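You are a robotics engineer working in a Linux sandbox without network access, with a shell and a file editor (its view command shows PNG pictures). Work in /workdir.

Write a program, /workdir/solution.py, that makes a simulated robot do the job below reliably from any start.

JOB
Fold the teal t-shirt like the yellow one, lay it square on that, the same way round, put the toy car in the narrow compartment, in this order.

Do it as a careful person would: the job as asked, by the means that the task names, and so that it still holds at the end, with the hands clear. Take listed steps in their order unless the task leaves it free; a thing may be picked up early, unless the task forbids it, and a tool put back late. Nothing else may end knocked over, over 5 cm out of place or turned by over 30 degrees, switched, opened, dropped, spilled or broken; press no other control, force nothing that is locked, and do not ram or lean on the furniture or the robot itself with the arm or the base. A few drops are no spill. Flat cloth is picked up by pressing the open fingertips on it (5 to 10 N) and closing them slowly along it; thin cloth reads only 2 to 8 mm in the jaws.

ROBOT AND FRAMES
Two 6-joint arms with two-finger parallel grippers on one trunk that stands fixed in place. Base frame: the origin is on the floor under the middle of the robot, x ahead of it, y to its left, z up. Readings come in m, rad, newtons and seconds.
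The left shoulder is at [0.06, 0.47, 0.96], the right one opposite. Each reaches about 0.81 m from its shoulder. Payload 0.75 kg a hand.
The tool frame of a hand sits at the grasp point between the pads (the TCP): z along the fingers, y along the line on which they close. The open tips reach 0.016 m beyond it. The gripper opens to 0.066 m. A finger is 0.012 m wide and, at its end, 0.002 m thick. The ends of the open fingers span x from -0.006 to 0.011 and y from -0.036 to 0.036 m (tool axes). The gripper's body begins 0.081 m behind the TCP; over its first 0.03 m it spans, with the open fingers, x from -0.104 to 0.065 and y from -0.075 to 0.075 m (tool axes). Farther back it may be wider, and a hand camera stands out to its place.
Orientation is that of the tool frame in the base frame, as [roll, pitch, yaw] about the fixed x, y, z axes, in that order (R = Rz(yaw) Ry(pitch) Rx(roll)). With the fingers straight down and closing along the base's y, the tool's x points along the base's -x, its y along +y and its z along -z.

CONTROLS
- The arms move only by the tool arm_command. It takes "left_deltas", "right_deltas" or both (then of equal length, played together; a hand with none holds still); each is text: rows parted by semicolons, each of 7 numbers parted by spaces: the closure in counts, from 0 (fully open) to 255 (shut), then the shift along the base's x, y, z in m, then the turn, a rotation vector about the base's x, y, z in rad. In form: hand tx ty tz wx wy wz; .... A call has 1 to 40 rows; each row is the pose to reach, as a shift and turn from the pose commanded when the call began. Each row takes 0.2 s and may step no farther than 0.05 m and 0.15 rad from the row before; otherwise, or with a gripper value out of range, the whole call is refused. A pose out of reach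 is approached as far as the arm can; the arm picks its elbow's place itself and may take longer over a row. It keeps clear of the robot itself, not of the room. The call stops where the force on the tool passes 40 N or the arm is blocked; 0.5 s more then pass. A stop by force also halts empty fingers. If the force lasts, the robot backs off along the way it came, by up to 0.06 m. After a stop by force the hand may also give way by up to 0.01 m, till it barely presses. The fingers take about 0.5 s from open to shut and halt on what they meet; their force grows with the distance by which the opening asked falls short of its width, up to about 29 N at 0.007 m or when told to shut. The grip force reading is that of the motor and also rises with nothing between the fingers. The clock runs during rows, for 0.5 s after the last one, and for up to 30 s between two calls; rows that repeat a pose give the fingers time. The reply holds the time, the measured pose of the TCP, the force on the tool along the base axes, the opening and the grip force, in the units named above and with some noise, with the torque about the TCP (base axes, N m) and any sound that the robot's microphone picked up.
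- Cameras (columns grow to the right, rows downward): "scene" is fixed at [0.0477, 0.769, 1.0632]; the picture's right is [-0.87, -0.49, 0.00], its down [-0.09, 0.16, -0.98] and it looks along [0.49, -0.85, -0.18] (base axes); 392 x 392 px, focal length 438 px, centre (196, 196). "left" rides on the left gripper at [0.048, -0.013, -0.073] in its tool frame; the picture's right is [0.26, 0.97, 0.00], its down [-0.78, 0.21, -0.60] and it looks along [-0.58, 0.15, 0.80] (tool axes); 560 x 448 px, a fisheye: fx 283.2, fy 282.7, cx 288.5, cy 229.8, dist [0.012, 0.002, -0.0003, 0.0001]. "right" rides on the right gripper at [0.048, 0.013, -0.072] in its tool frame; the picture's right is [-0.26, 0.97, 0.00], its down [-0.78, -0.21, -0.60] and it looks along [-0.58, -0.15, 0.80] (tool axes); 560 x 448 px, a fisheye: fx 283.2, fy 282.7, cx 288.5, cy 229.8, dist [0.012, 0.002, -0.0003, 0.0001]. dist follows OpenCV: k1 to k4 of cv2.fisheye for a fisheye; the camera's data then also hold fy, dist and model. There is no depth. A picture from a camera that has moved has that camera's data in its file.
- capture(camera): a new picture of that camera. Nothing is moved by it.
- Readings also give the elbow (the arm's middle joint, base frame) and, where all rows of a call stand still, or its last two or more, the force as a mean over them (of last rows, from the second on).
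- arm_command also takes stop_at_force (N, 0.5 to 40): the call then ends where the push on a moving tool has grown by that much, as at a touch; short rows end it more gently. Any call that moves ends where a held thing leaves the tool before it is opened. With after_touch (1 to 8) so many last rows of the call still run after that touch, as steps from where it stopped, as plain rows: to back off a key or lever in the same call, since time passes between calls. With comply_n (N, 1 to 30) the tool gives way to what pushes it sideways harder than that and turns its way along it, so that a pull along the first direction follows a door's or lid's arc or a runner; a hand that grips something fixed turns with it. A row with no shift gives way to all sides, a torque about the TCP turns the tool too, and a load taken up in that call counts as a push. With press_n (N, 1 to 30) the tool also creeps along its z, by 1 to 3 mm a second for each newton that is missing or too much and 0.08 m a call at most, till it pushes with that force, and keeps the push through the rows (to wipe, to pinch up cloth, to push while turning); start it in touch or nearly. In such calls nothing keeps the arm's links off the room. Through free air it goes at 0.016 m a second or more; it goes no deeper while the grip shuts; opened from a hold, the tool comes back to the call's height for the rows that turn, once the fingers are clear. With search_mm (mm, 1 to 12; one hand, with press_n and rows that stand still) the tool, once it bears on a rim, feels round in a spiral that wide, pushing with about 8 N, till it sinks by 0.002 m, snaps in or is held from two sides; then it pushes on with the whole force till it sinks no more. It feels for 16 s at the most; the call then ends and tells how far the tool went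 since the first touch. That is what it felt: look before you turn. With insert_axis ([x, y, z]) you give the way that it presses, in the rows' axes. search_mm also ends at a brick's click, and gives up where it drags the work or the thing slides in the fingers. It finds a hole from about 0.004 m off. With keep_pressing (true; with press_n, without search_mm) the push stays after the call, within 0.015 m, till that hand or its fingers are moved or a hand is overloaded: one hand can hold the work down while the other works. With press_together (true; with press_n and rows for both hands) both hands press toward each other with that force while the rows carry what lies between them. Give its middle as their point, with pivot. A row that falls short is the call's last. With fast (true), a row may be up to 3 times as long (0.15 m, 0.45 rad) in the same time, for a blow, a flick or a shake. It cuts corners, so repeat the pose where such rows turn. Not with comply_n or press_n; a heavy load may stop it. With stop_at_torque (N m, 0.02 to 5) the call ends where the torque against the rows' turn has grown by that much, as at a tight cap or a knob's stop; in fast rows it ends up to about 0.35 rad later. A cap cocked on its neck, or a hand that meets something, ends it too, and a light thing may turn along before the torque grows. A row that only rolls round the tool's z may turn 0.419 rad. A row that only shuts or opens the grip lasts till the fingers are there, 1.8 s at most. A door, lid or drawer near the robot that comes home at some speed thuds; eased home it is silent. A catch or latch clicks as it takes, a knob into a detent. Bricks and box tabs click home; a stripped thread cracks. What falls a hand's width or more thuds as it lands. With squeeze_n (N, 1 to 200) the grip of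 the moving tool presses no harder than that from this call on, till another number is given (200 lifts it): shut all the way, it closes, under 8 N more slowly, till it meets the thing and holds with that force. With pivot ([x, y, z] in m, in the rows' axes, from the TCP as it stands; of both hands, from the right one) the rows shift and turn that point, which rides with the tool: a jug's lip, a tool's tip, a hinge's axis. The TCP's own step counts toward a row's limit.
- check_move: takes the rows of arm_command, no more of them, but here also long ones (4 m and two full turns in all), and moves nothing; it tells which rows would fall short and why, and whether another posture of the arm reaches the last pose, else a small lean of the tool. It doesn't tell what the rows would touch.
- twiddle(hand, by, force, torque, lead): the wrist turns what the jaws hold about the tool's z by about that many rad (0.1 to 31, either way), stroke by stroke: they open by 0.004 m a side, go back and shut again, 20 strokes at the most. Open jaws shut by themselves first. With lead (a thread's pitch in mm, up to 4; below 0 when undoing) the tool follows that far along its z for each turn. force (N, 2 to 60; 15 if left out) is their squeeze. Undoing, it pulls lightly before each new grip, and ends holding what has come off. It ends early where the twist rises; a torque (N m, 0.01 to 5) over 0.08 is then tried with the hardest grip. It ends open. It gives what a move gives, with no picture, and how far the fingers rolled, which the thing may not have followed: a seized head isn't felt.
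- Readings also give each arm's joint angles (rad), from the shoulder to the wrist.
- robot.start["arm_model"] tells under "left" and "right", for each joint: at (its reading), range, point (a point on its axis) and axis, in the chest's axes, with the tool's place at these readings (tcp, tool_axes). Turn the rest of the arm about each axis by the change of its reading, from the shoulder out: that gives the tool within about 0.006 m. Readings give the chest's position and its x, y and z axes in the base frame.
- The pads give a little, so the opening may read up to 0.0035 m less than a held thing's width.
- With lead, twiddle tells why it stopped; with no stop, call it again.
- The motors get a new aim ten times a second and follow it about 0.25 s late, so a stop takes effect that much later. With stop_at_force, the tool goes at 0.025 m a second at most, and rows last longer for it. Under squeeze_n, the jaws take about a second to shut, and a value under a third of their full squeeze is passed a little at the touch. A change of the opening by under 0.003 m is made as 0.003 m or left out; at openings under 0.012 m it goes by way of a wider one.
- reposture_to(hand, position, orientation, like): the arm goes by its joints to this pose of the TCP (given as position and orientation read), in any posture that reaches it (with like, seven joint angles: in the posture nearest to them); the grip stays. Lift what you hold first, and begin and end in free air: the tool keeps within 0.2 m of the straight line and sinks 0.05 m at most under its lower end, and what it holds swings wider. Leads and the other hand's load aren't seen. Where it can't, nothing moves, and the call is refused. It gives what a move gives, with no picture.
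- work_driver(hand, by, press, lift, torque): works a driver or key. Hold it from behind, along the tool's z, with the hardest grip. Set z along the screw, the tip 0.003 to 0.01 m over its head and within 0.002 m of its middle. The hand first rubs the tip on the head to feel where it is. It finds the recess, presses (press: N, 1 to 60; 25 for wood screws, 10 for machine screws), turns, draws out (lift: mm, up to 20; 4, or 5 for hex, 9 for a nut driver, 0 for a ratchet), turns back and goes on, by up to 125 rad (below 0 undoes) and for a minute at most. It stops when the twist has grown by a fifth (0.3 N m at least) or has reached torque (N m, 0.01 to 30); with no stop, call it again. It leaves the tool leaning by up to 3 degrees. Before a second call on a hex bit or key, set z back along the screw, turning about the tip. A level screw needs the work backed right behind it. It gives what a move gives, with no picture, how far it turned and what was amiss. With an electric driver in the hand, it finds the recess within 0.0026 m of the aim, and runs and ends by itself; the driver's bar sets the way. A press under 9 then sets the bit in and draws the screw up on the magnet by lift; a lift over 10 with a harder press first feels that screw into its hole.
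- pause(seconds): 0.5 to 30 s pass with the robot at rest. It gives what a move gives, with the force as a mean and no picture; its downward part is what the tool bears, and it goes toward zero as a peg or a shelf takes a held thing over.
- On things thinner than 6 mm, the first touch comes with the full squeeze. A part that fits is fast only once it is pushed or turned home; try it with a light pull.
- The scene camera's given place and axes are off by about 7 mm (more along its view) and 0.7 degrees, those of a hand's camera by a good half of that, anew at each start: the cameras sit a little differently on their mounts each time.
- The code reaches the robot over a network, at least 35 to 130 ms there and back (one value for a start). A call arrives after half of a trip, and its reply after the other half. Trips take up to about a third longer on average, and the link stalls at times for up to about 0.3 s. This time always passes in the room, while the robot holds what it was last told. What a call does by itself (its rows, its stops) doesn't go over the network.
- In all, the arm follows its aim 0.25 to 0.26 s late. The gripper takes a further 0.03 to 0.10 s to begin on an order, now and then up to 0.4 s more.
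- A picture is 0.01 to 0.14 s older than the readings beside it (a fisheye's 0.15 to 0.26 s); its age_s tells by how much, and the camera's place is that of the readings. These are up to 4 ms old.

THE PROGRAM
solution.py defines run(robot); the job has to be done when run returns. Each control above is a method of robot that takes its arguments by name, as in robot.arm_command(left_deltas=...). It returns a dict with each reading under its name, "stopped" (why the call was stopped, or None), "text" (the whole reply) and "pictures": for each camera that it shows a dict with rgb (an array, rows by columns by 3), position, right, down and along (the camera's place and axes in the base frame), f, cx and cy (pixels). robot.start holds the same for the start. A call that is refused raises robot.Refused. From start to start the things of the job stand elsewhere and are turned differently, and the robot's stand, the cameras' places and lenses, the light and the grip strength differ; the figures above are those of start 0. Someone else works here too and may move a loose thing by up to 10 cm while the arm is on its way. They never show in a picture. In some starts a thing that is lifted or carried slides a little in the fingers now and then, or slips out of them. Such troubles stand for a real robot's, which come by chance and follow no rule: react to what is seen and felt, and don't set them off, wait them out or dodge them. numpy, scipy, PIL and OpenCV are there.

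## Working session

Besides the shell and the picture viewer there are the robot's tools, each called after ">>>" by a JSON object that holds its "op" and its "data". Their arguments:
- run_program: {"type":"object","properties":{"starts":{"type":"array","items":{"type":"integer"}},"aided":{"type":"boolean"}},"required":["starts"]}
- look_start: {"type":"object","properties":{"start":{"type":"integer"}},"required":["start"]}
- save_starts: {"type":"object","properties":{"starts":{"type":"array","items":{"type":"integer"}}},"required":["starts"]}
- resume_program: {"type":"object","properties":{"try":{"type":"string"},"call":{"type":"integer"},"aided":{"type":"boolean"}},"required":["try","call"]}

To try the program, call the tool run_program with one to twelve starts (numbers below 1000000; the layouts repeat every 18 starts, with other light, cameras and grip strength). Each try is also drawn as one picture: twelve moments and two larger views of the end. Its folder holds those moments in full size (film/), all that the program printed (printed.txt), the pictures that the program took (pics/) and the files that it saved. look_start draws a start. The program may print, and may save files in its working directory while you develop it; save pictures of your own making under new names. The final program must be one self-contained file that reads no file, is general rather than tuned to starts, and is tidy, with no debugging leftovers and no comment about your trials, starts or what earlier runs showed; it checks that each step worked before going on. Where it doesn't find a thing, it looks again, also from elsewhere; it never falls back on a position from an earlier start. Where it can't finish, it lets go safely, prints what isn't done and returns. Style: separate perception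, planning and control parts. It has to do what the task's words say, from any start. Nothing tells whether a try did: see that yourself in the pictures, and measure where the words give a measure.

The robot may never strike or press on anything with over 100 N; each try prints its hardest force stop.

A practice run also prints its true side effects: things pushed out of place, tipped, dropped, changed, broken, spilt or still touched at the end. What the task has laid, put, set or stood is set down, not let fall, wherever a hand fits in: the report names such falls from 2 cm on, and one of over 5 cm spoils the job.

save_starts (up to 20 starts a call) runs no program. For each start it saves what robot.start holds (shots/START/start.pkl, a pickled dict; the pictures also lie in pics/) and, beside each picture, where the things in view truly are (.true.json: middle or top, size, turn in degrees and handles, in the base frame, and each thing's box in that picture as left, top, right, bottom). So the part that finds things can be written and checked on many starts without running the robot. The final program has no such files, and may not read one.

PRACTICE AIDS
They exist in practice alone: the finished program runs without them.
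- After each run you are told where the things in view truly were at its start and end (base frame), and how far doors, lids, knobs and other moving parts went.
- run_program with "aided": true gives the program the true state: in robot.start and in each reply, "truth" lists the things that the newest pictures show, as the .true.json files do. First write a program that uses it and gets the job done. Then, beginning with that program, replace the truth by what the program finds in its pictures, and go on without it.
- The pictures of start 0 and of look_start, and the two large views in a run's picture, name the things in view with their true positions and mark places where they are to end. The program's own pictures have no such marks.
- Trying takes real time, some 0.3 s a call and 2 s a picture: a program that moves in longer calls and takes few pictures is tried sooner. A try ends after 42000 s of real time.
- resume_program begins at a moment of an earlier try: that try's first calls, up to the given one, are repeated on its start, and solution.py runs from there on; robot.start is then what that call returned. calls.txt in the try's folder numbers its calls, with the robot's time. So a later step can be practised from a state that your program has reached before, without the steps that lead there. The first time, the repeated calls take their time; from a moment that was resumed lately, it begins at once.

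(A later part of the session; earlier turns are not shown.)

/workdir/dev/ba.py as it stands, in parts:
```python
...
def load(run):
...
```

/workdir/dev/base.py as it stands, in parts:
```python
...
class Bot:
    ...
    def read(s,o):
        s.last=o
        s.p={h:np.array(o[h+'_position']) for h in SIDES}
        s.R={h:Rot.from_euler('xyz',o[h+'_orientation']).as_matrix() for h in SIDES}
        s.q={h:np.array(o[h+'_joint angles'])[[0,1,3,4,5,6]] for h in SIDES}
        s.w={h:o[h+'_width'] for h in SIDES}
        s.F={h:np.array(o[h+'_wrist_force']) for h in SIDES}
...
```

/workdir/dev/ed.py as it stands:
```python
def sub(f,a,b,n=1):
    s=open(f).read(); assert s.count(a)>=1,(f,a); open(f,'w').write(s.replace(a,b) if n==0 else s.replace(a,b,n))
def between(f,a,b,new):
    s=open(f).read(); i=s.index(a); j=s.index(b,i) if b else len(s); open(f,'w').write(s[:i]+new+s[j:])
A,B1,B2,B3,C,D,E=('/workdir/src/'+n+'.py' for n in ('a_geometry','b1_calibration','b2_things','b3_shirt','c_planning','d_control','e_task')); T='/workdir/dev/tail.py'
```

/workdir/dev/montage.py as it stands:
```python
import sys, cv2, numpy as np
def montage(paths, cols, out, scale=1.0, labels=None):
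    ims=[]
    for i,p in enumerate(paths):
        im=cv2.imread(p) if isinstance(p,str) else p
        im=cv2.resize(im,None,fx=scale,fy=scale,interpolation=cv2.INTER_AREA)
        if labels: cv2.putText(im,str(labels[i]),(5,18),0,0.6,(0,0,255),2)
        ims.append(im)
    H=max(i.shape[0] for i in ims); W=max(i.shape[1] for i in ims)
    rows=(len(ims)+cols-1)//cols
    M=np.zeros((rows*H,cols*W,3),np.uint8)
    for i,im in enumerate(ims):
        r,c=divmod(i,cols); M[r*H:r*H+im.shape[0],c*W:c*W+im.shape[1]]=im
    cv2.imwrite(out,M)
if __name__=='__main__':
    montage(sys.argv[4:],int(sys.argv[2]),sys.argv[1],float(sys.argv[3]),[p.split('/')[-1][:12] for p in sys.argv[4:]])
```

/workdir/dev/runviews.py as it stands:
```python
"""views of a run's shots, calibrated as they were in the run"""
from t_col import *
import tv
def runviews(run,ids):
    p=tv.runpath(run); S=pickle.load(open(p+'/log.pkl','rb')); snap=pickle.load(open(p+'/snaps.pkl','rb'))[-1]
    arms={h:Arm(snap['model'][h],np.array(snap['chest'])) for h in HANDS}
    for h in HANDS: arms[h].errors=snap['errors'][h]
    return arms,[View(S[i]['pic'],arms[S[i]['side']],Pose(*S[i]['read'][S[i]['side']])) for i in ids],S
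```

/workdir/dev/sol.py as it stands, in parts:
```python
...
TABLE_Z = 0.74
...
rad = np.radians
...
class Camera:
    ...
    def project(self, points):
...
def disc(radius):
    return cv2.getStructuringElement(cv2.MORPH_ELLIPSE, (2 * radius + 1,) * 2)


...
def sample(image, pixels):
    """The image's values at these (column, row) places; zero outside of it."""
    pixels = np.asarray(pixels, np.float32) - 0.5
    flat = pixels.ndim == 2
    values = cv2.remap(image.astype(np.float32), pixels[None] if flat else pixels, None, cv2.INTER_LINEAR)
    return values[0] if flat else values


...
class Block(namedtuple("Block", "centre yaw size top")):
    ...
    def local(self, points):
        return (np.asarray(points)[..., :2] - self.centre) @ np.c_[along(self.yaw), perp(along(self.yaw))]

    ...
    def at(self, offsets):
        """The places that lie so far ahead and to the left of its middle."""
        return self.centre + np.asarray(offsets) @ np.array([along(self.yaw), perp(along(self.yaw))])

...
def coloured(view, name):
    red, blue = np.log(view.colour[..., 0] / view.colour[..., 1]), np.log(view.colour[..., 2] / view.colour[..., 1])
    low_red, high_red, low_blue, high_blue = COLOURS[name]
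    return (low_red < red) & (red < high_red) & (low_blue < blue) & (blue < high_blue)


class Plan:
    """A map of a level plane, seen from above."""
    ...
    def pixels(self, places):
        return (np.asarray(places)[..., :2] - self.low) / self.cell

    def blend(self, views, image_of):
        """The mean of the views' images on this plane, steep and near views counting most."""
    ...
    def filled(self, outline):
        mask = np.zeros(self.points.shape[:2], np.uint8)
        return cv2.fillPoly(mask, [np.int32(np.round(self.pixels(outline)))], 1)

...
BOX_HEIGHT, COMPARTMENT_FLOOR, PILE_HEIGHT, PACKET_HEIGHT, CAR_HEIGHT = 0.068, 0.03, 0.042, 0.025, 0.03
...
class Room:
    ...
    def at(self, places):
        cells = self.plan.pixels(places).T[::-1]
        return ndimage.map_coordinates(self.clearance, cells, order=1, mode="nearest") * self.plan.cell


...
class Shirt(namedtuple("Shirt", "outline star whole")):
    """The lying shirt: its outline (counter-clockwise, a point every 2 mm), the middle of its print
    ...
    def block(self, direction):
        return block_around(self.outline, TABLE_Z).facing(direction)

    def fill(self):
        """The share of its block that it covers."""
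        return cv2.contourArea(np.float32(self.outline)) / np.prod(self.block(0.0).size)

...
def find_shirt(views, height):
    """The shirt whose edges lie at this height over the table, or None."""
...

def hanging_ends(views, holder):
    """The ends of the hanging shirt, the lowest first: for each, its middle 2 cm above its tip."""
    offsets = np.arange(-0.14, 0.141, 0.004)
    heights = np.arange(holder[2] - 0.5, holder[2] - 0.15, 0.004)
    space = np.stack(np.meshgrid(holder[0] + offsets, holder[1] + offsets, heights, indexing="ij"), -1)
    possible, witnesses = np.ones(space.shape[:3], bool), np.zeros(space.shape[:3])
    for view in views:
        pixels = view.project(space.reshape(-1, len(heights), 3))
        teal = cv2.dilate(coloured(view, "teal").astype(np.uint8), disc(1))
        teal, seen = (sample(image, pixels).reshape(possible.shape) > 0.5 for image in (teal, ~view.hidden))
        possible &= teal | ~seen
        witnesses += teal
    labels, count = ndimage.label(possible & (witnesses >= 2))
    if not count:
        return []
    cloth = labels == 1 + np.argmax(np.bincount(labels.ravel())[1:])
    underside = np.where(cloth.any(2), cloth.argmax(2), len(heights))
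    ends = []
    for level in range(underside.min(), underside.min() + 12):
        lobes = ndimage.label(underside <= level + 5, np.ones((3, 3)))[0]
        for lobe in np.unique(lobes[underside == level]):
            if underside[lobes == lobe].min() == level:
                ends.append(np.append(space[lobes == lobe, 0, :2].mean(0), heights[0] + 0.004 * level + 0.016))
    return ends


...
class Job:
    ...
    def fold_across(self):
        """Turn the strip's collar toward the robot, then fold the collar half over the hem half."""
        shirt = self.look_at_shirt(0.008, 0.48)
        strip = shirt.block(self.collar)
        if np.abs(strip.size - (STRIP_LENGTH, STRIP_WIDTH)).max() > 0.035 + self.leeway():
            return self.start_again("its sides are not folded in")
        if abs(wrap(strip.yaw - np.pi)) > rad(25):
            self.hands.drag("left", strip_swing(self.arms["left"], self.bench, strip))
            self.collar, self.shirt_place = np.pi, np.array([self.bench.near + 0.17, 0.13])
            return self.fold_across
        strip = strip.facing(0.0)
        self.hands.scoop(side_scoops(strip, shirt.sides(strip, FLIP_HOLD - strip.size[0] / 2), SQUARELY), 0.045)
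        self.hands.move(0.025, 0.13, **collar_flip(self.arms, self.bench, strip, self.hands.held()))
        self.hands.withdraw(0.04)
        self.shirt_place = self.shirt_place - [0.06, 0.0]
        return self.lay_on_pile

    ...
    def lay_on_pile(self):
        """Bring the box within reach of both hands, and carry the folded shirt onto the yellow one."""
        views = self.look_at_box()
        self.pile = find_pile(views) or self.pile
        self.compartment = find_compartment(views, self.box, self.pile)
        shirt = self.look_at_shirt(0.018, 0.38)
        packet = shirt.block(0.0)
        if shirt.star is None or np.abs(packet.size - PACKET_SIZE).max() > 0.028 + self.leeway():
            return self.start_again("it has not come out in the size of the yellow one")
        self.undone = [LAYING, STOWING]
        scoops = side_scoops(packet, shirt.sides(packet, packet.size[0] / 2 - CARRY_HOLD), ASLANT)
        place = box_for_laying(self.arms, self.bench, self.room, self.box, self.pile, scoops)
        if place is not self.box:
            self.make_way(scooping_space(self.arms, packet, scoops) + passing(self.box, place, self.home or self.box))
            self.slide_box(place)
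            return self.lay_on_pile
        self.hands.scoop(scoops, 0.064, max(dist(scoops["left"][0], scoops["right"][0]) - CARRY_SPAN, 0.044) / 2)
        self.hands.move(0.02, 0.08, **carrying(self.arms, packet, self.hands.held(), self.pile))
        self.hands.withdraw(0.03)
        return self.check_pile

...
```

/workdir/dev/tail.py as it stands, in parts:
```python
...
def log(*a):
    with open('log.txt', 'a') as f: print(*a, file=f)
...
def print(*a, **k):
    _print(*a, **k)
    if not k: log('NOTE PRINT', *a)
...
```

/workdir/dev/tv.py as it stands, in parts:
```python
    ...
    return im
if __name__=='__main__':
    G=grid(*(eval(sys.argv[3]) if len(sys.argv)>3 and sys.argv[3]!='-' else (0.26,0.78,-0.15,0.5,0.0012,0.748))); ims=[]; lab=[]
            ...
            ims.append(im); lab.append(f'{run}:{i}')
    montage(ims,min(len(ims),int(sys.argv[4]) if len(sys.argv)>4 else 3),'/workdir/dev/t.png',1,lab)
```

```bash
cd /workdir; sed -n 110,231p src/b2_things.py | grep -A16 "def star_centre"; cat > dev/packets.py <<'E'
"""collect packets: (label, views) for all packet looks"""
from runviews import *
import re,glob,os
def packets(least=47):
    out=[]
    for f in sorted(glob.glob('/workdir/runs/*_start*/log.txt')):
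        run=f.split('/')[-2]
        if int(run[:3])<least or not os.path.exists(f.replace('log.txt','snaps.pkl')): continue
        L=open(f).read().splitlines(); step=None; seen=None; last={}
        k=0
        for l in L:
            m=re.match(r'NOTE STEP (\w+)',l)
            if m:
                if m[1]!=step: k+=1; fresh=True
                else: fresh=False
                step=m[1]
            m=re.match(r'NOTE find_shirt n=(\d+) shot=(\d+)',l)
            if m and step in('lay_on_pile','check_pile') and fresh: last[k]=(run,step,list(range(int(m[2])-int(m[1])+1,int(m[2])+1)))
        out+=list(last.values())
    return out
if __name__=='__main__':
    for p in packets(): print(p)
E
cd dev; python3 packets.py
```

```text
def star_centre(views, outline, height):
    """The middle of the white print on the shirt within this outline, or None."""
    plan = Plan(height, outline.min(0) - 0.02, outline.max(0) + 0.02, 0.002)
    white, _ = plan.blend(views, lambda view: (np.abs(np.log(view.colour / view.colour[..., 1:2])).max(2) < 0.2)
                          & (view.colour[..., 1] > 0.6))
    stars = plan.patches((white > 0.5) & (cv2.erode(plan.filled(outline), disc(6)) > 0), 0.0004)
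    return stars[0].mean(0) if stars else None


BOX_HEIGHT, COMPARTMENT_FLOOR, PILE_HEIGHT, PACKET_HEIGHT, CAR_HEIGHT = 0.068, 0.03, 0.042, 0.025, 0.03
CAR_BODY, CAR_SIZE = (0.067, 0.024), (0.074, 0.041)


def find_pile(views):
    """The yellow shirt, its yaw pointing to its collar."""
    top = TABLE_Z + PILE_HEIGHT
    blocks = coloured_blocks(views, ["yellow"], top, 0.015)
('047_start0', 'lay_on_pile', [35, 36])
('048_start0', 'lay_on_pile', [36, 37, 38, 39, 40])
('049_start16', 'lay_on_pile', [40, 41])
('050_start11', 'lay_on_pile', [54, 55])
('050_start11', 'check_pile', [69, 70])
('050_start16', 'lay_on_pile', [42, 43])
('050_start16', 'check_pile', [57, 58])
('051_start1', 'lay_on_pile', [32, 33])
('051_start1', 'check_pile', [43, 44, 45, 46, 47])
('051_start10', 'lay_on_pile', [36, 37])
('051_start10', 'check_pile', [47, 48, 49, 50, 51])
('051_start17', 'lay_on_pile', [32, 33])
('051_start17', 'check_pile', [43, 44, 45, 46, 47])
('051_start5', 'lay_on_pile', [36, 37])
('052_start13', 'lay_on_pile', [36, 37])
('052_start13', 'check_pile', [47, 48])
('052_start18', 'lay_on_pile', [32, 33])
('052_start18', 'check_pile', [45, 46, 47, 48, 49])
('052_start2', 'lay_on_pile', [32, 33])
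('052_start2', 'check_pile', [43, 44, 45, 46, 47])
('052_start21', 'lay_on_pile', [29, 30])
('052_start21', 'check_pile', [46, 47])
('052_start23', 'lay_on_pile', [36, 37])
('052_start23', 'check_pile', [47, 48])
('052_start6', 'lay_on_pile', [29, 30])
('052_start6', 'check_pile', [40, 41])
```

```bash
cd /workdir/dev; cat > t_pack.py <<'E'
from packets import *
import os
cache='/workdir/dev/packs.pkl'; C=pickle.load(open(cache,'rb')) if os.path.exists(cache) else {}
for run,step,ids in packets():
    key=(run,step,ids[0])
    if key in C: continue
    arms,V,S=runviews(run,ids)
    h=0.018 if step=='lay_on_pile' else PILE_HEIGHT+PACKET_HEIGHT
    sh=find_shirt(V,h); b=sh.block(0.0)
    plan=Plan(TABLE_Z+h+0.005,b.centre-0.13,b.centre+0.13,0.001)
    ims=[]
    for v in V:
        px=v.project(plan.points); ims.append((np.dstack([sample(v.rgb[...,k],px) for k in range(3)]).astype(np.uint8), sample(~v.hidden,px)>0.99))
    C[key]=dict(ims=ims,low=plan.low,outline=sh.outline,star=sh.star,truth=[t for t in S[ids[-1]]['truth'] or [] if t['name'].startswith('teal')])
pickle.dump(C,open(cache,'wb'))
ims=[];lab=[]
for k,c in C.items():
    im,m=max(c['ims'],key=lambda x:x[1][30:230,30:230].sum())
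    ims.append(np.ascontiguousarray(im.transpose(1,0,2)[::-1,::-1,::-1])); lab.append(k[0].replace('start','')+k[1][:1])
montage(ims,6,'/workdir/dev/t.png',1,lab)
E
python3 t_pack.py
```

```text
(no output)
```

View /workdir/dev/t.png

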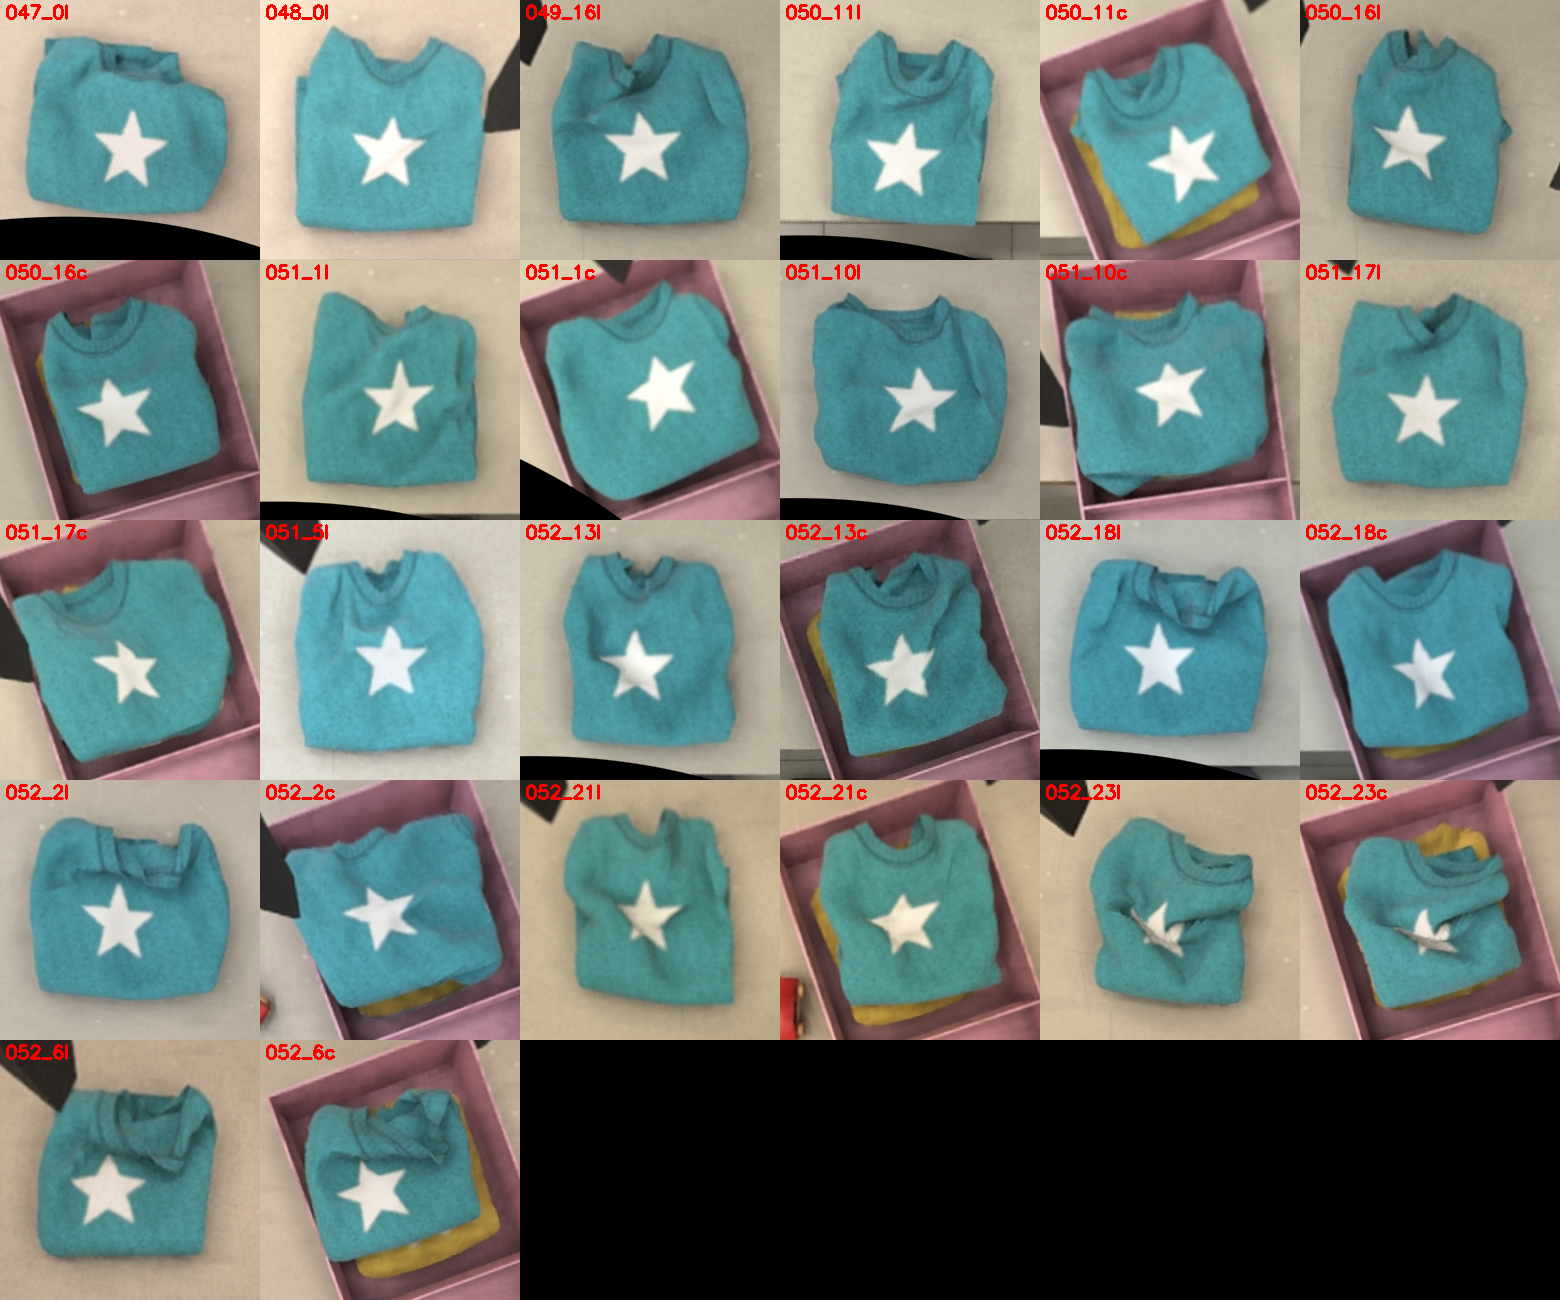

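```bash
cd /workdir/dev; cat > t_pack2.py <<'E'
from h import *
C=pickle.load(open('packs.pkl','rb'))
ims=[];lab=[]
for k,c in C.items():
    sh=Shirt(c['outline'],c['star'],True); b=sh.block(0.0); plan=Plan(0,c['low'],c['low']+0.2595,0.001)
    loc=b.local(plan.points)-b.local(sh.star)
    res=[]
    for im,m in c['ims']:
        im=im[:260,:260].astype(np.float32)+4; m=m[:260,:260]
        sm=cv2.GaussianBlur(im,(0,0),1.0)
        teal=(np.log(sm[...,0]/sm[...,1])<-0.3)&m
        L=np.log(cv2.GaussianBlur(im[...,1],(0,0),1.3))
        closed=cv2.morphologyEx(np.where(teal,L,L[teal].mean() if teal.any() else 0).astype(np.float32),cv2.MORPH_CLOSE,disc(6))
        resp=closed-L
        zone=(cv2.erode(teal.astype(np.uint8),disc(3))>0)&(cv2.erode(plan.filled(sh.outline),disc(14))>0)&(loc[...,0]<0.048)
        res.append((zone.sum(),((resp>0.14)&zone).sum(),resp,zone,im))
    res.sort(key=lambda r:-r[0]); n,cnt,resp,zone,im=res[0]
    o=b.local(sh.outline)-b.local(sh.star)
    far=o[np.abs(o[:,1])<0.012,0].max()
    white=(~(np.log(im[...,0]/im[...,1])<-0.2))&(np.linalg.norm(loc,axis=2)<0.045)
    print(k[0],k[1][:1],'size',b.size.round(3),'fill %.2f'%sh.fill(),'star',b.local(sh.star).round(3),'far %.3f'%far,'creases',[r[1] for r in res if r[0]>0.8*n],'area',white.sum())
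    v=np.clip(resp*1000,0,255).astype(np.uint8); v=np.dstack([v,v,v]); v[...,0]=np.where(zone,np.maximum(v[...,0],90),v[...,0]); v[(resp>0.14)&zone]=(0,0,255)
    ims.append(np.ascontiguousarray(v.transpose(1,0,2)[::-1,::-1])); lab.append(k[0].replace('start','')+k[1][:1])
montage(ims,6,'/workdir/dev/t.png',1,lab)
E
python3 t_pack2.py
```

```text
047_start0 l size [0.172 0.198] fill 0.86 star [-0.02  -0.003] far 0.105 creases [np.int64(0), np.int64(0)] area 2297
048_start0 l size [0.199 0.189] fill 0.86 star [-0.024  0.002] far 0.100 creases [np.int64(0), np.int64(0), np.int64(0)] area 2182
049_start16 l size [0.189 0.194] fill 0.86 star [-0.017  0.008] far 0.098 creases [np.int64(33), np.int64(65)] area 2260
050_start11 l size [0.185 0.155] fill 0.88 star [-0.032  0.002] far 0.110 creases [np.int64(4), np.int64(0)] area 2312
050_start11 c size [0.178 0.164] fill 0.82 star [-0.037  0.004] far 0.103 creases [np.int64(0), np.int64(0)] area 2260
050_start16 l size [0.19  0.159] fill 0.84 star [-0.015  0.018] far 0.110 creases [np.int64(0), np.int64(0)] area 2027
050_start16 c size [0.181 0.158] fill 0.88 star [-0.018  0.017] far 0.098 creases [np.int64(0), np.int64(0)] area 2154
051_start1 l size [0.193 0.174] fill 0.85 star [-0.011 -0.008] far 0.087 creases [np.int64(84), np.int64(87)] area 2031
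051_start1 c size [0.191 0.195] fill 0.86 star [-0.007 -0.014] far 0.093 creases [np.int64(0), np.int64(0), np.int64(0)] area 2247
051_start10 l size [0.188 0.195] fill 0.84 star [-0.012 -0.009] far 0.099 creases [np.int64(149), np.int64(66)] area 1929
051_start10 c size [0.194 0.198] fill 0.81 star [-0.003 -0.003] far 0.091 creases [np.int64(0), np.int64(3), np.int64(0)] area 2017
051_start17 l size [0.195 0.191] fill 0.85 star [-0.022  0.005] far 0.109 creases [np.int64(0), np.int64(0)] area 2137
051_start17 c size [0.193 0.197] fill 0.85 star [-0.023  0.008] far 0.115 creases [np.int64(0), np.int64(0), np.int64(0)] area 1777
051_start5 l size [0.198 0.187] fill 0.87 star [-0.011 -0.   ] far 0.100 creases [np.int64(14), np.int64(3)] area 2115
052_start13 l size [0.192 0.169] fill 0.87 star [-0.018  0.013] far 0.108 creases [np.int64(53), np.int64(127)] area 2020
052_start13 c size [0.186 0.167] fill 0.88 star [-0.018  0.011] far 0.106 creases [np.int64(154), np.int64(130)] area 2041
052_start18 l size [0.173 0.195] fill 0.89 star [-0.012  0.009] far 0.092 creases [np.int64(267), np.int64(158)] area 1954
052_start18 c size [0.19  0.193] fill 0.83 star [-0.022  0.007] far 0.107 creases [np.int64(0), np.int64(0), np.int64(0)] area 1690
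052_start2 l size [0.178 0.2  ] fill 0.86 star [-0.013  0.01 ] far 0.091 creases [np.int64(287), np.int64(218)] area 2076
052_start2 c size [0.168 0.201] fill 0.89 star [-0.007  0.007] far 0.089 creases [np.int64(0), np.int64(0), np.int64(0)] area 1955
052_start21 l size [0.196 0.164] fill 0.84 star [-0.004  0.001] far 0.093 creases [np.int64(136), np.int64(194)] area 1769
052_start21 c size [0.183 0.172] fill 0.85 star [-0.013  0.004] far 0.082 creases [np.int64(3), np.int64(1)] area 1950
052_start23 l size [0.178 0.162] fill 0.81 star [-0.02   0.007] far 0.104 creases [np.int64(519), np.int64(467)] area 1240
052_start23 c size [0.169 0.165] fill 0.77 star [-0.024  0.007] far 0.103 creases [np.int64(361), np.int64(326)] area 1130
052_start6 l size [0.168 0.174] fill 0.89 star [-0.021  0.016] far 0.101 creases [np.int64(621), np.int64(545)] area 2504
052_start6 c size [0.153 0.166] fill 0.88 star [-0.02  0.02] far 0.091 creases [np.int64(454), np.int64(573)] area 2175
```

View /workdir/dev/t.png

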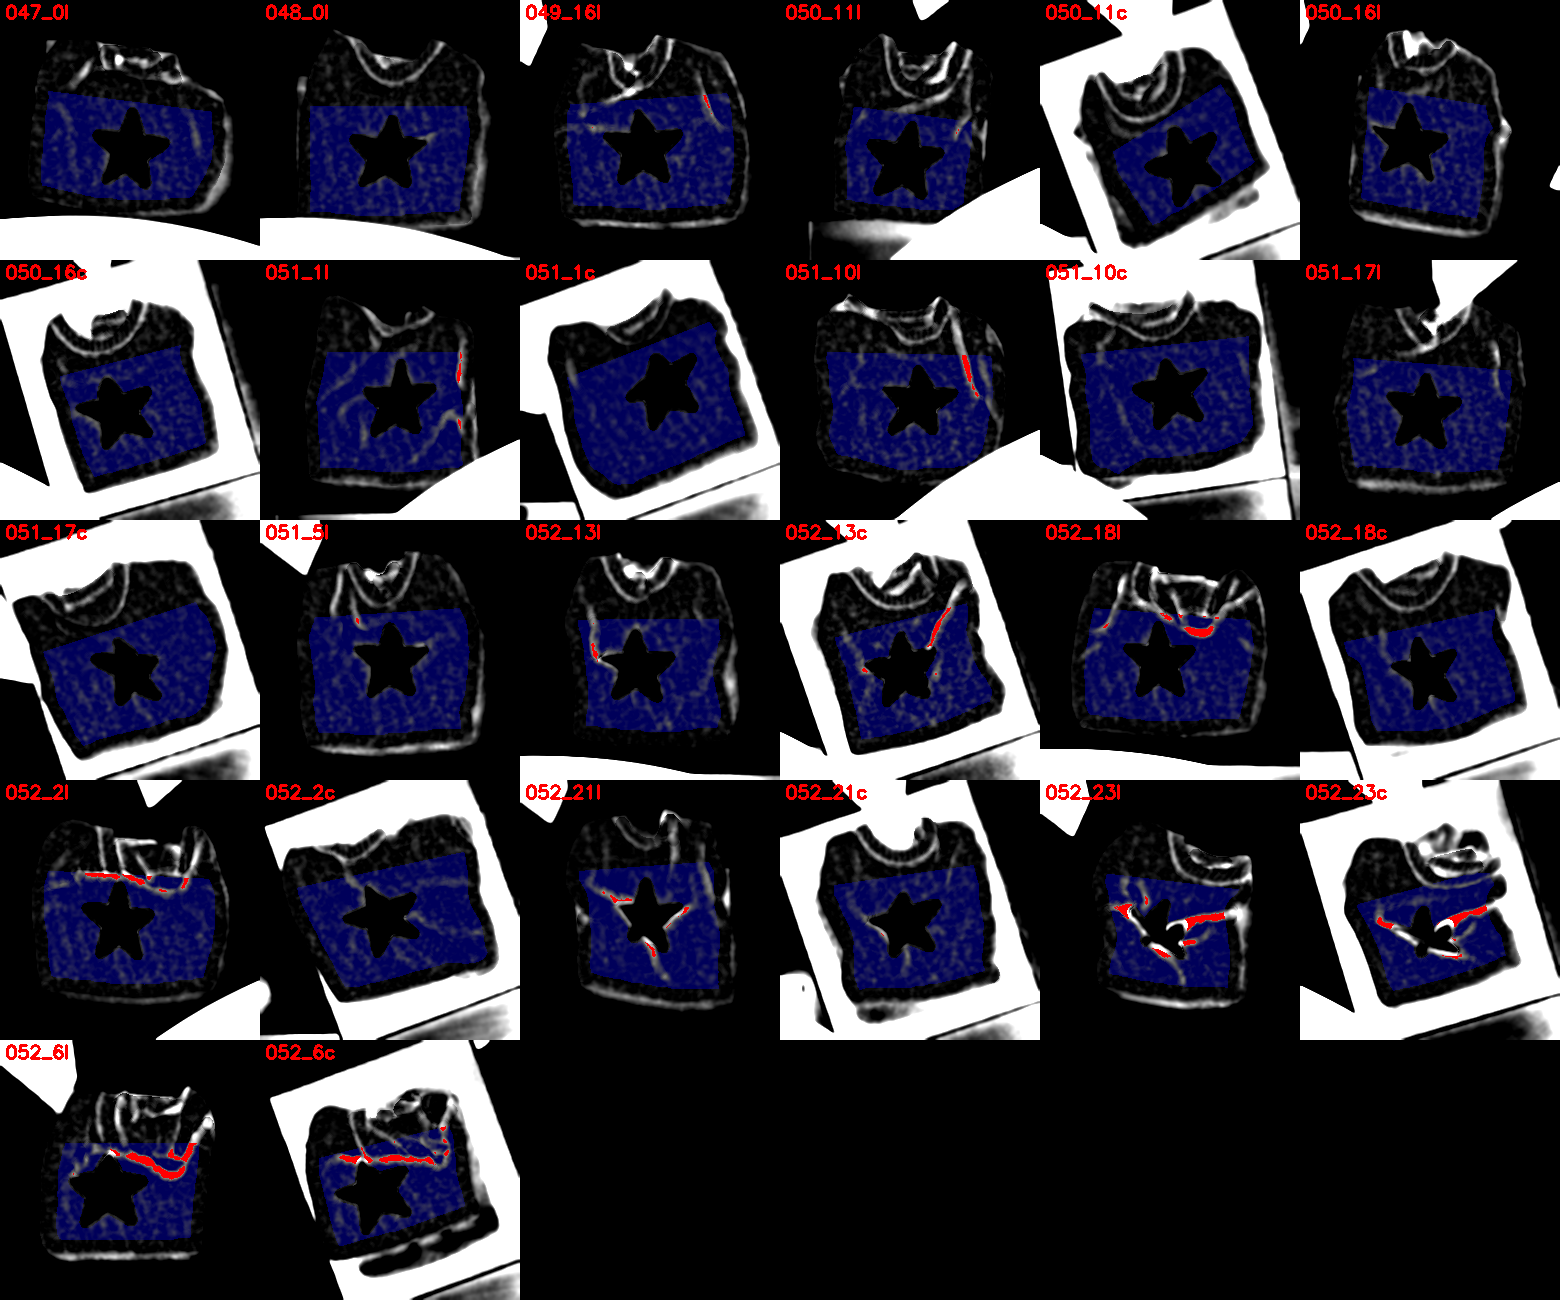

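```bash
cd /workdir/dev; python3 - <<'E'
from ed import *
s=open(B3).read()
s=s.replace('''def hanging_ends(views, holder):''','''Finish = namedtuple("Finish", "collar creases")


def packet_finish(views, shirt, packet):
    """On the folded shirt's top: where the collar's seam shows, else None, and the area of its creases."""
    plan = Plan(packet.top, packet.centre - 0.15, packet.centre + 0.15, 0.001)
    inside = plan.filled(shirt.outline)
    view = max(views, key=lambda view: plan.blend([view], lambda _: view.hidden)[1][inside > 0].sum() * sight(view))
    light, seen = plan.blend([view], lambda _: view.rgb[..., 1])
    light = np.log(cv2.GaussianBlur(np.float32(light), (0, 0), 1.3) + 4)
    cloth = cv2.erode(np.uint8((plan.blend([view], lambda _: coloured(view, "teal"))[0] > 0.5) & seen), disc(3)) > 0
    dark = cloth * cv2.morphologyEx(np.where(cloth, light, np.median(light[cloth])), cv2.MORPH_BLACKHAT, disc(6))
    star = packet.local(shirt.star)
    chest = (cv2.erode(inside, disc(14)) > 0) & (packet.local(plan.points)[..., 0] < star[0] + 0.048)
    lines = np.clip(cv2.dilate(dark, disc(2)) / 0.04 - 1, 0, 1)
    angles = rad(np.arange(-60, 61, 5))
    arcs = np.array([(star[0] + ahead, across) + depth * np.c_[1 - np.cos(angles), np.sin(angles) * wide / depth]
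                     for ahead in np.arange(0.052, 0.086, 0.002) for across in np.arange(-0.05, 0.051, 0.002)
                     for wide in (0.028, 0.034, 0.04, 0.046, 0.052) for depth in (0.03, 0.04, 0.05)])
    shares = sample(lines, plan.pixels(packet.at(arcs)) + 0.5).mean(1)
    best = np.argmax(shares)
    return Finish(arcs[best, len(angles) // 2] if shares[best] > COLLAR_SHARE else None,
                  np.sum(dark[chest] > 0.14) * plan.cell ** 2), shares[best], arcs[best], lines, plan


COLLAR_SHARE = 0.0
def sight(view): return 1.0


def hanging_ends(views, holder):''')
open(B3,'w').write(s)
E
cat > t_pack3.py <<'E'
from packets import *
ims=[];lab=[]
for run,step,ids in packets(int(sys.argv[1])):
    arms,V,S=runviews(run,ids[:2])
    h=0.018 if step=='lay_on_pile' else PILE_HEIGHT+PACKET_HEIGHT
    sh=find_shirt(V,h); b=sh.block(0.0)._replace(top=TABLE_Z+h+0.005)
    t=time.time(); f,share,arc,lines,plan=packet_finish(V,sh,b)
    print(run,step[:1],b.size.round(3),'share %.2f'%share,'collar',f.collar.round(3),'from star %.3f'%(f.collar[0]-b.local(sh.star)[0]),'creases %.0f'%(f.creases*1e6),'%.2fs'%(time.time()-t))
    v=np.dstack([np.uint8(lines*255)]*3)
    for p in plan.pixels(b.at(arc)).astype(int): cv2.circle(v,tuple(p),1,(0,0,255),-1)
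    ims.append(np.ascontiguousarray(v[20:280,20:280].transpose(1,0,2)[::-1,::-1])); lab.append(run.replace('start','')+step[:1])
montage(ims,6,'/workdir/dev/t.png',1,lab)
E
python3 t_pack3.py 47
```

```text
047_start0 l [0.172 0.198] share 0.95 collar [0.064 0.   ] from star 0.084 creases 0 0.18s
048_start0 l [0.2   0.188] share 1.00 collar [ 0.045 -0.004] from star 0.070 creases 0 0.19s
049_start16 l [0.189 0.194] share 1.00 collar [0.041 0.01 ] from star 0.058 creases 32 0.19s
050_start11 l [0.185 0.155] share 0.98 collar [ 0.03  -0.008] from star 0.062 creases 0 0.19s
050_start11 c [0.178 0.164] share 1.00 collar [ 0.019 -0.004] from star 0.056 creases 0 0.19s
050_start16 l [0.19  0.159] share 0.96 collar [0.055 0.016] from star 0.070 creases 0 0.18s
050_start16 c [0.181 0.158] share 1.00 collar [0.042 0.012] from star 0.060 creases 0 0.18s
051_start1 l [0.193 0.174] share 0.80 collar [ 0.059 -0.004] from star 0.070 creases 86 0.19s
051_start1 c [0.188 0.194] share 0.91 collar [ 0.064 -0.006] from star 0.072 creases 0 0.19s
051_start10 l [0.188 0.195] share 1.00 collar [ 0.048 -0.006] from star 0.060 creases 65 0.18s
051_start10 c [0.186 0.201] share 0.97 collar [0.049 0.006] from star 0.056 creases 0 0.19s
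051_start17 l [0.195 0.191] share 0.99 collar [0.046 0.004] from star 0.068 creases 0 0.19s
051_start17 c [0.188 0.198] share 0.98 collar [0.039 0.012] from star 0.060 creases 5 0.20s
051_start5 l [0.198 0.187] share 0.94 collar [0.071 0.01 ] from star 0.082 creases 14 0.18s
052_start13 l [0.192 0.169] share 0.97 collar [ 0.058 -0.002] from star 0.076 creases 86 0.18s
052_start13 c [0.186 0.167] share 0.95 collar [ 0.06  -0.004] from star 0.078 creases 109 0.18s
052_start18 l [0.173 0.195] share 0.91 collar [ 0.04  -0.018] from star 0.052 creases 262 0.18s
052_start18 c [0.188 0.184] share 1.00 collar [0.041 0.006] from star 0.064 creases 2 0.23s
052_start2 l [0.178 0.2  ] share 0.94 collar [ 0.039 -0.034] from star 0.052 creases 214 0.18s
052_start2 c [0.167 0.199] share 1.00 collar [0.058 0.022] from star 0.064 creases 11 0.18s
052_start21 l [0.196 0.164] share 0.93 collar [ 0.064 -0.006] from star 0.068 creases 246 0.19s
052_start21 c [0.183 0.172] share 1.00 collar [ 0.045 -0.006] from star 0.058 creases 15 0.33s
052_start23 l [0.178 0.162] share 1.00 collar [ 0.046 -0.042] from star 0.066 creases 656 0.19s
052_start23 c [0.169 0.165] share 0.87 collar [ 0.028 -0.032] from star 0.052 creases 438 0.18s
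052_start6 l [0.168 0.174] share 1.00 collar [ 0.055 -0.026] from star 0.076 creases 632 0.18s
052_start6 c [0.153 0.166] share 0.95 collar [ 0.048 -0.016] from star 0.068 creases 485 0.19s
```

View /workdir/dev/t.png

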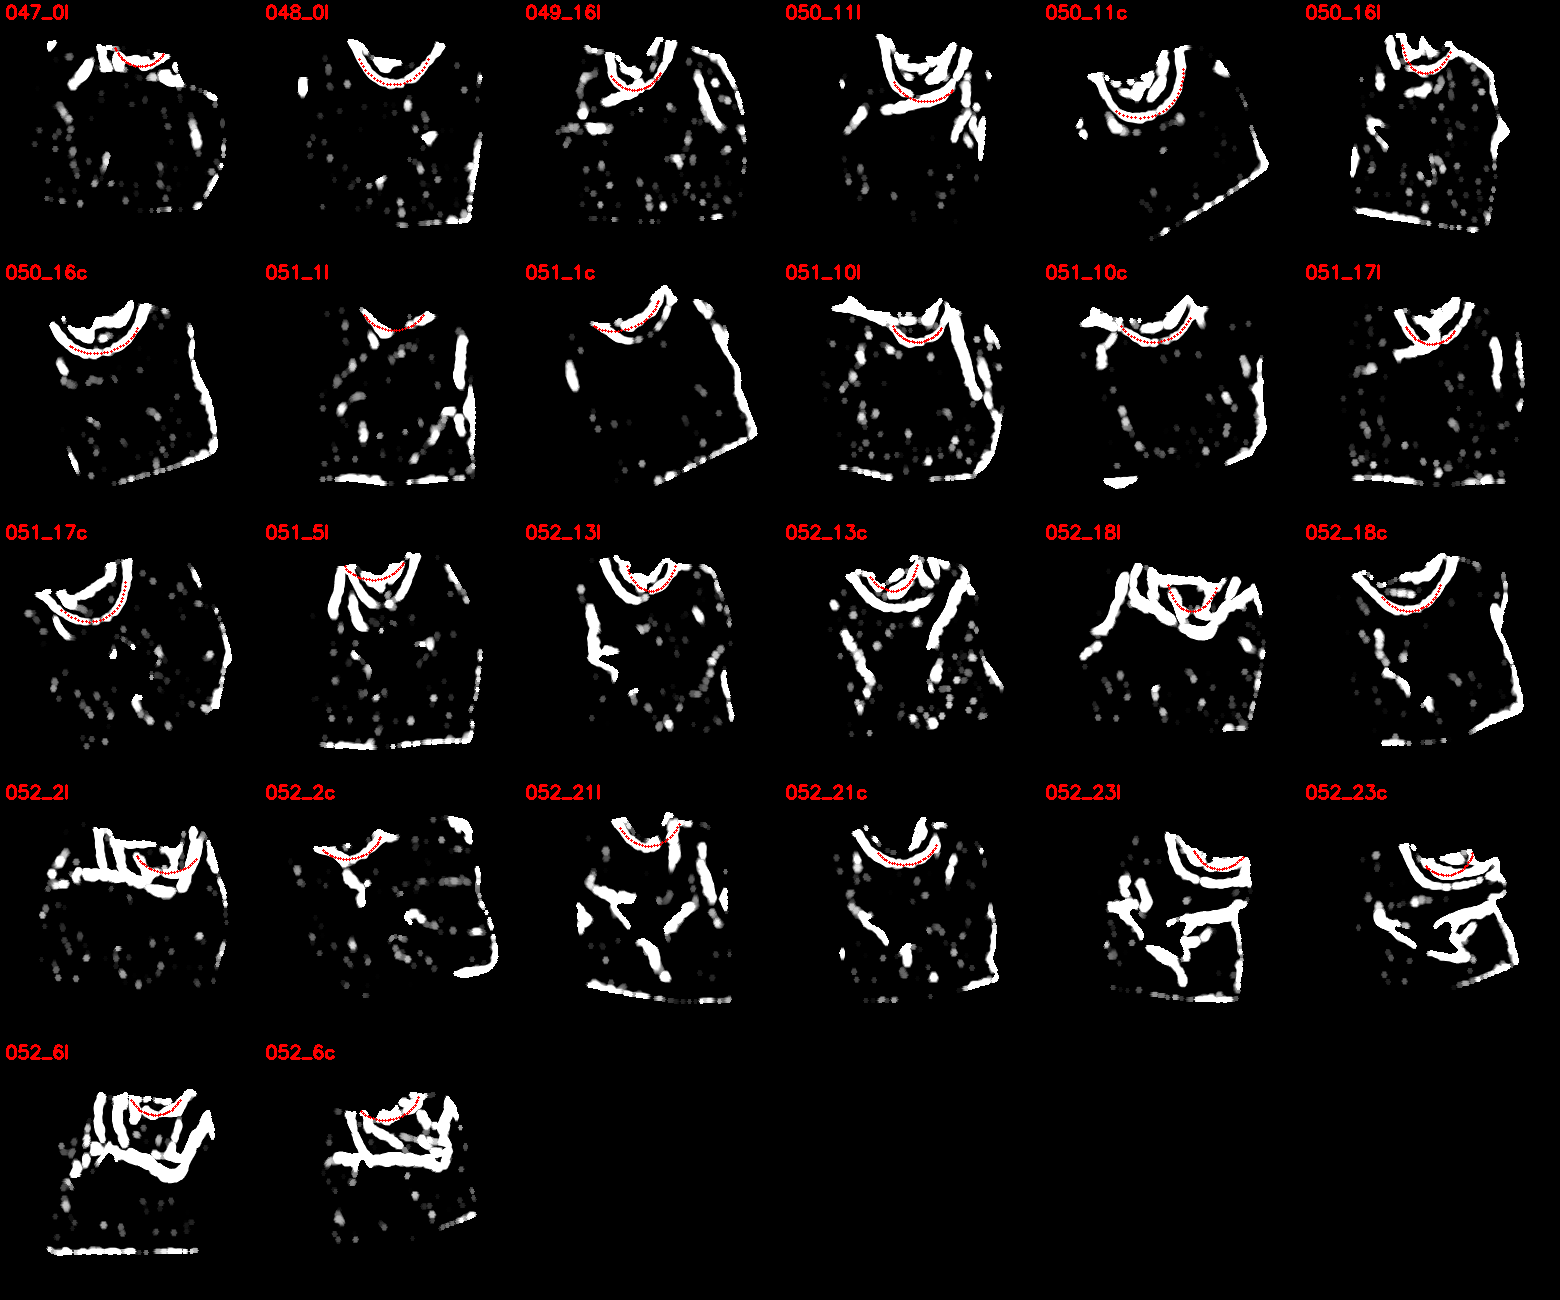

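```bash
cd /workdir/dev; python3 - <<'E'
from ed import *
between(B3,'Finish = namedtuple','def hanging_ends','''def creased_area(views, shirt, packet):
    """The area of the dark creases on the folded shirt's chest, in the view that shows most of it."""
    plan = Plan(packet.top, packet.centre - 0.15, packet.centre + 0.15, 0.001)
    chest = cv2.erode(plan.filled(shirt.outline), disc(14)) > 0
    chest &= packet.local(plan.points)[..., 0] < packet.local(shirt.star)[0] + 0.048
    cloths = [plan.blend([view], lambda view: coloured(view, "teal"))[0] > 0.5 for view in views]
    best = np.argmax([cloth[chest].sum() for cloth in cloths])
    cloth = cv2.erode(cloths[best].astype(np.uint8), disc(3)) > 0
    light = plan.blend([views[best]], lambda view: view.rgb[..., 1])[0]
    light = np.log(cv2.GaussianBlur(light.astype(np.float32), (0, 0), 1.3) + 4)
    dark = cv2.morphologyEx(np.where(cloth, light, np.median(light[cloth])), cv2.MORPH_BLACKHAT, disc(6))
    return np.sum(dark[cloth & chest] > 0.14) * plan.cell ** 2


def sticking_out(shirt, packet):
    """How far a narrow part juts from the folded shirt's sides or from its fold."""
    plan = Plan(packet.top, packet.centre - 0.15, packet.centre + 0.15, 0.002)
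    body = cv2.morphologyEx(plan.filled(shirt.outline), cv2.MORPH_OPEN, disc(10)) > 0
    whole, core = packet.local(shirt.outline), packet.local(plan.points[body])
    return max(*(core.min(0) - whole.min(0)), whole[:, 1].max() - core[:, 1].max())


''')
E
cat ed.py; grep -n "def hanging_ends" ../src/b3_shirt.py
cat > t_pack3.py <<'E'
from packets import *
for run,step,ids in packets(int(sys.argv[1])):
    arms,V,S=runviews(run,ids)
    h=0.018 if step=='lay_on_pile' else PILE_HEIGHT+PACKET_HEIGHT
    sh=find_shirt(V,h); b=sh.block(0.0)._replace(top=TABLE_Z+h+0.005)
    if sh.star is None: print(run,step,'no star'); continue
    st=b.local(sh.star)
    print(run.ljust(12),step[:1],b.size.round(3),'fill %.2f'%sh.fill(),'star',st.round(3),'reach %.3f'%(b.size[0]/2-st[0]),'creases %.0f'%(creased_area(V,sh,b)*1e6),'out %.3f'%sticking_out(sh,b))
E
python3 t_pack3.py 47; cat t_plan.py | head -70
```

```text
def sub(f,a,b,n=1):
    s=open(f).read(); assert s.count(a)>=1,(f,a); open(f,'w').write(s.replace(a,b) if n==0 else s.replace(a,b,n))
def between(f,a,b,new):
    s=open(f).read(); i=s.index(a); j=s.index(b,i) if b else len(s); open(f,'w').write(s[:i]+new+s[j:])
A,B1,B2,B3,C,D,E=('/workdir/src/'+n+'.py' for n in ('a_geometry','b1_calibration','b2_things','b3_shirt','c_planning','d_control','e_task')); T='/workdir/dev/tail.py'
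79:def hanging_ends(views, holder):
047_start0   l [0.172 0.198] fill 0.86 star [-0.02  -0.003] reach 0.106 creases 0 out -0.000
048_start0   l [0.199 0.189] fill 0.86 star [-0.024  0.002] reach 0.124 creases 0 out 0.000
049_start16  l [0.189 0.194] fill 0.86 star [-0.017  0.008] reach 0.112 creases 32 out -0.000
050_start11  l [0.185 0.155] fill 0.88 star [-0.032  0.002] reach 0.125 creases 4 out 0.002
050_start11  c [0.178 0.164] fill 0.82 star [-0.037  0.004] reach 0.126 creases 0 out 0.001
050_start16  l [0.19  0.159] fill 0.84 star [-0.015  0.018] reach 0.110 creases 0 out 0.004
050_start16  c [0.181 0.158] fill 0.88 star [-0.018  0.017] reach 0.108 creases 0 out -0.000
051_start1   l [0.193 0.174] fill 0.85 star [-0.011 -0.008] reach 0.107 creases 81 out 0.001
051_start1   c [0.191 0.195] fill 0.86 star [-0.007 -0.014] reach 0.102 creases 0 out 0.001
051_start10  l [0.188 0.195] fill 0.84 star [-0.012 -0.009] reach 0.107 creases 149 out -0.000
051_start10  c [0.194 0.198] fill 0.81 star [-0.003 -0.003] reach 0.100 creases 0 out 0.006
051_start17  l [0.195 0.191] fill 0.85 star [-0.022  0.005] reach 0.120 creases 0 out -0.000
051_start17  c [0.193 0.197] fill 0.85 star [-0.023  0.008] reach 0.120 creases 0 out -0.000
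051_start5   l [0.198 0.187] fill 0.87 star [-0.011 -0.   ] reach 0.110 creases 14 out -0.000
052_start13  l [0.192 0.169] fill 0.87 star [-0.018  0.013] reach 0.114 creases 86 out 0.001
052_start13  c [0.186 0.167] fill 0.88 star [-0.018  0.011] reach 0.111 creases 139 out 0.001
052_start18  l [0.173 0.195] fill 0.89 star [-0.012  0.009] reach 0.099 creases 157 out 0.000
052_start18  c [0.19  0.193] fill 0.83 star [-0.022  0.007] reach 0.117 creases 3 out 0.001
052_start2   l [0.178 0.2  ] fill 0.86 star [-0.013  0.01 ] reach 0.102 creases 294 out 0.001
052_start2   c [0.168 0.201] fill 0.89 star [-0.007  0.007] reach 0.091 creases 4 out 0.000
052_start21  l [0.196 0.164] fill 0.84 star [-0.004  0.001] reach 0.103 creases 246 out 0.001
052_start21  c [0.183 0.172] fill 0.85 star [-0.013  0.004] reach 0.105 creases 14 out 0.001
052_start23  l [0.178 0.162] fill 0.81 star [-0.02   0.007] reach 0.109 creases 656 out -0.000
052_start23  c [0.169 0.165] fill 0.77 star [-0.024  0.007] reach 0.109 creases 483 out 0.000
052_start6   l [0.168 0.174] fill 0.89 star [-0.021  0.016] reach 0.105 creases 632 out 0.001
052_start6   c [0.153 0.166] fill 0.88 star [-0.02  0.02] reach 0.096 creases 485 out -0.000
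from t_col import *
from viz import bgr
ims=[]
for s in (map(int,sys.argv[1].split(',')) if len(sys.argv)>1 else range(18)):
    L,arms,V,T=calsurvey(s); t0=time.time()
    bench=bench_on(T); pile=find_pile(V); car=find_car(V); box=find_box(V,pile); comp=find_compartment(V,box,pile); shirt=find_shirt(V,0.004)
    t1=time.time(); room=Room(V,T,[box,car,shirt.block(0.0)]); off=box_off_the_bench(bench,box)
    needA=[folding_space(bench)]+passing(box,off)
    def free(c,need): return min(b.distance(c.corners()).min() for b in need)
    parkA=car if free(car,needA)>0.015 else parking_place(arms,bench,room,needA,car)
    packet=Block(np.array([max(bench.near-0.085,NEAREST_X)+0.2,PACKET_Y+0.005]),0.0,np.array([0.195,0.185]),0.77); sc=side_scoops(packet,packet.at([(0.035,0.092),(0.035,-0.092)]),ASLANT)
    lay=box_for_laying(arms,bench,room,off,pile.carried(box,off),sc); P=pile.carried(box,lay)
    needB=scooping_space(arms,packet,sc)+passing(off,lay,box)
    parked=parking_place(arms,bench,room,needB,parkA); park=parked.centre; t2=time.time()
    held={h:scooping(arms[h],*sc[h],0.022,0.008,0) for h in HANDS}; W=carrying(arms,packet,held,P)
    print(s,f'{t2-t1:.1f}s near {bench.near:.3f} A',round(free(car,needA),3),parkA is not car and parkA.centre.round(3),'off',off is not box,'lay',lay.centre.round(3),np.degrees(lay.yaw).round(),'hand',lay.distance(scooping_hull(arms['right'],sc['right'])).min().round(3),'room',room.at(lay.outline()).min().round(3),min(room.at(b.outline()).min() for b in passing(off,lay,box)[1:-1]).round(3),
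      'rL',round(arms['left'].radius(W['left'][-1].tip),3),'m',[round(min(arms[h].margin(p) for p in W[h]+[held[h]]),2) for h in HANDS],'lean',[np.degrees(np.arccos(-p.R[2,2])).round() for p in (held['right'],W['left'][-1])],'B',round(free(parkA,needB),3),park.round(3),round(min(b.distance(park) for b in needB),3),room.at(park[None]).round(3),np.degrees(parked.yaw).round(),round(free(parked,needB),3),np.degrees(yaw_of(car_grip(arms['right'],parked))).round())
    plan=Plan(0.75,cell=0.004); im=np.dstack([plan.blend(V,lambda v:v.colour[...,k])[0] for k in (2,1,0)]); im=np.clip(im*170,0,255).astype(np.uint8).copy()
    im[room.at(plan.points[...,:2].reshape(-1,2)).reshape(im.shape[:2])<0.002,0]//=3
    px=lambda p:np.int32(np.round(plan.pixels(p)))
    hand=min(HANDS,key=lambda h:arms[h].radius(park))
    for b,col in [(box,(255,0,0)),(off,(255,255,0)),(lay,(0,0,255)),(parkA,(0,255,0)),(parked,(0,0,255))]+[(b,(0,0,0)) for b in needB[:3]]: cv2.polylines(im,[px(b.corners())],True,col,1)
    ims.append(np.rot90(im[::-1][:, :],1).copy()[40:230, 30:340])
montage(ims,5 if len(ims)>6 else 3,'/workdir/dev/t.png',1,list(range(len(ims))))
```

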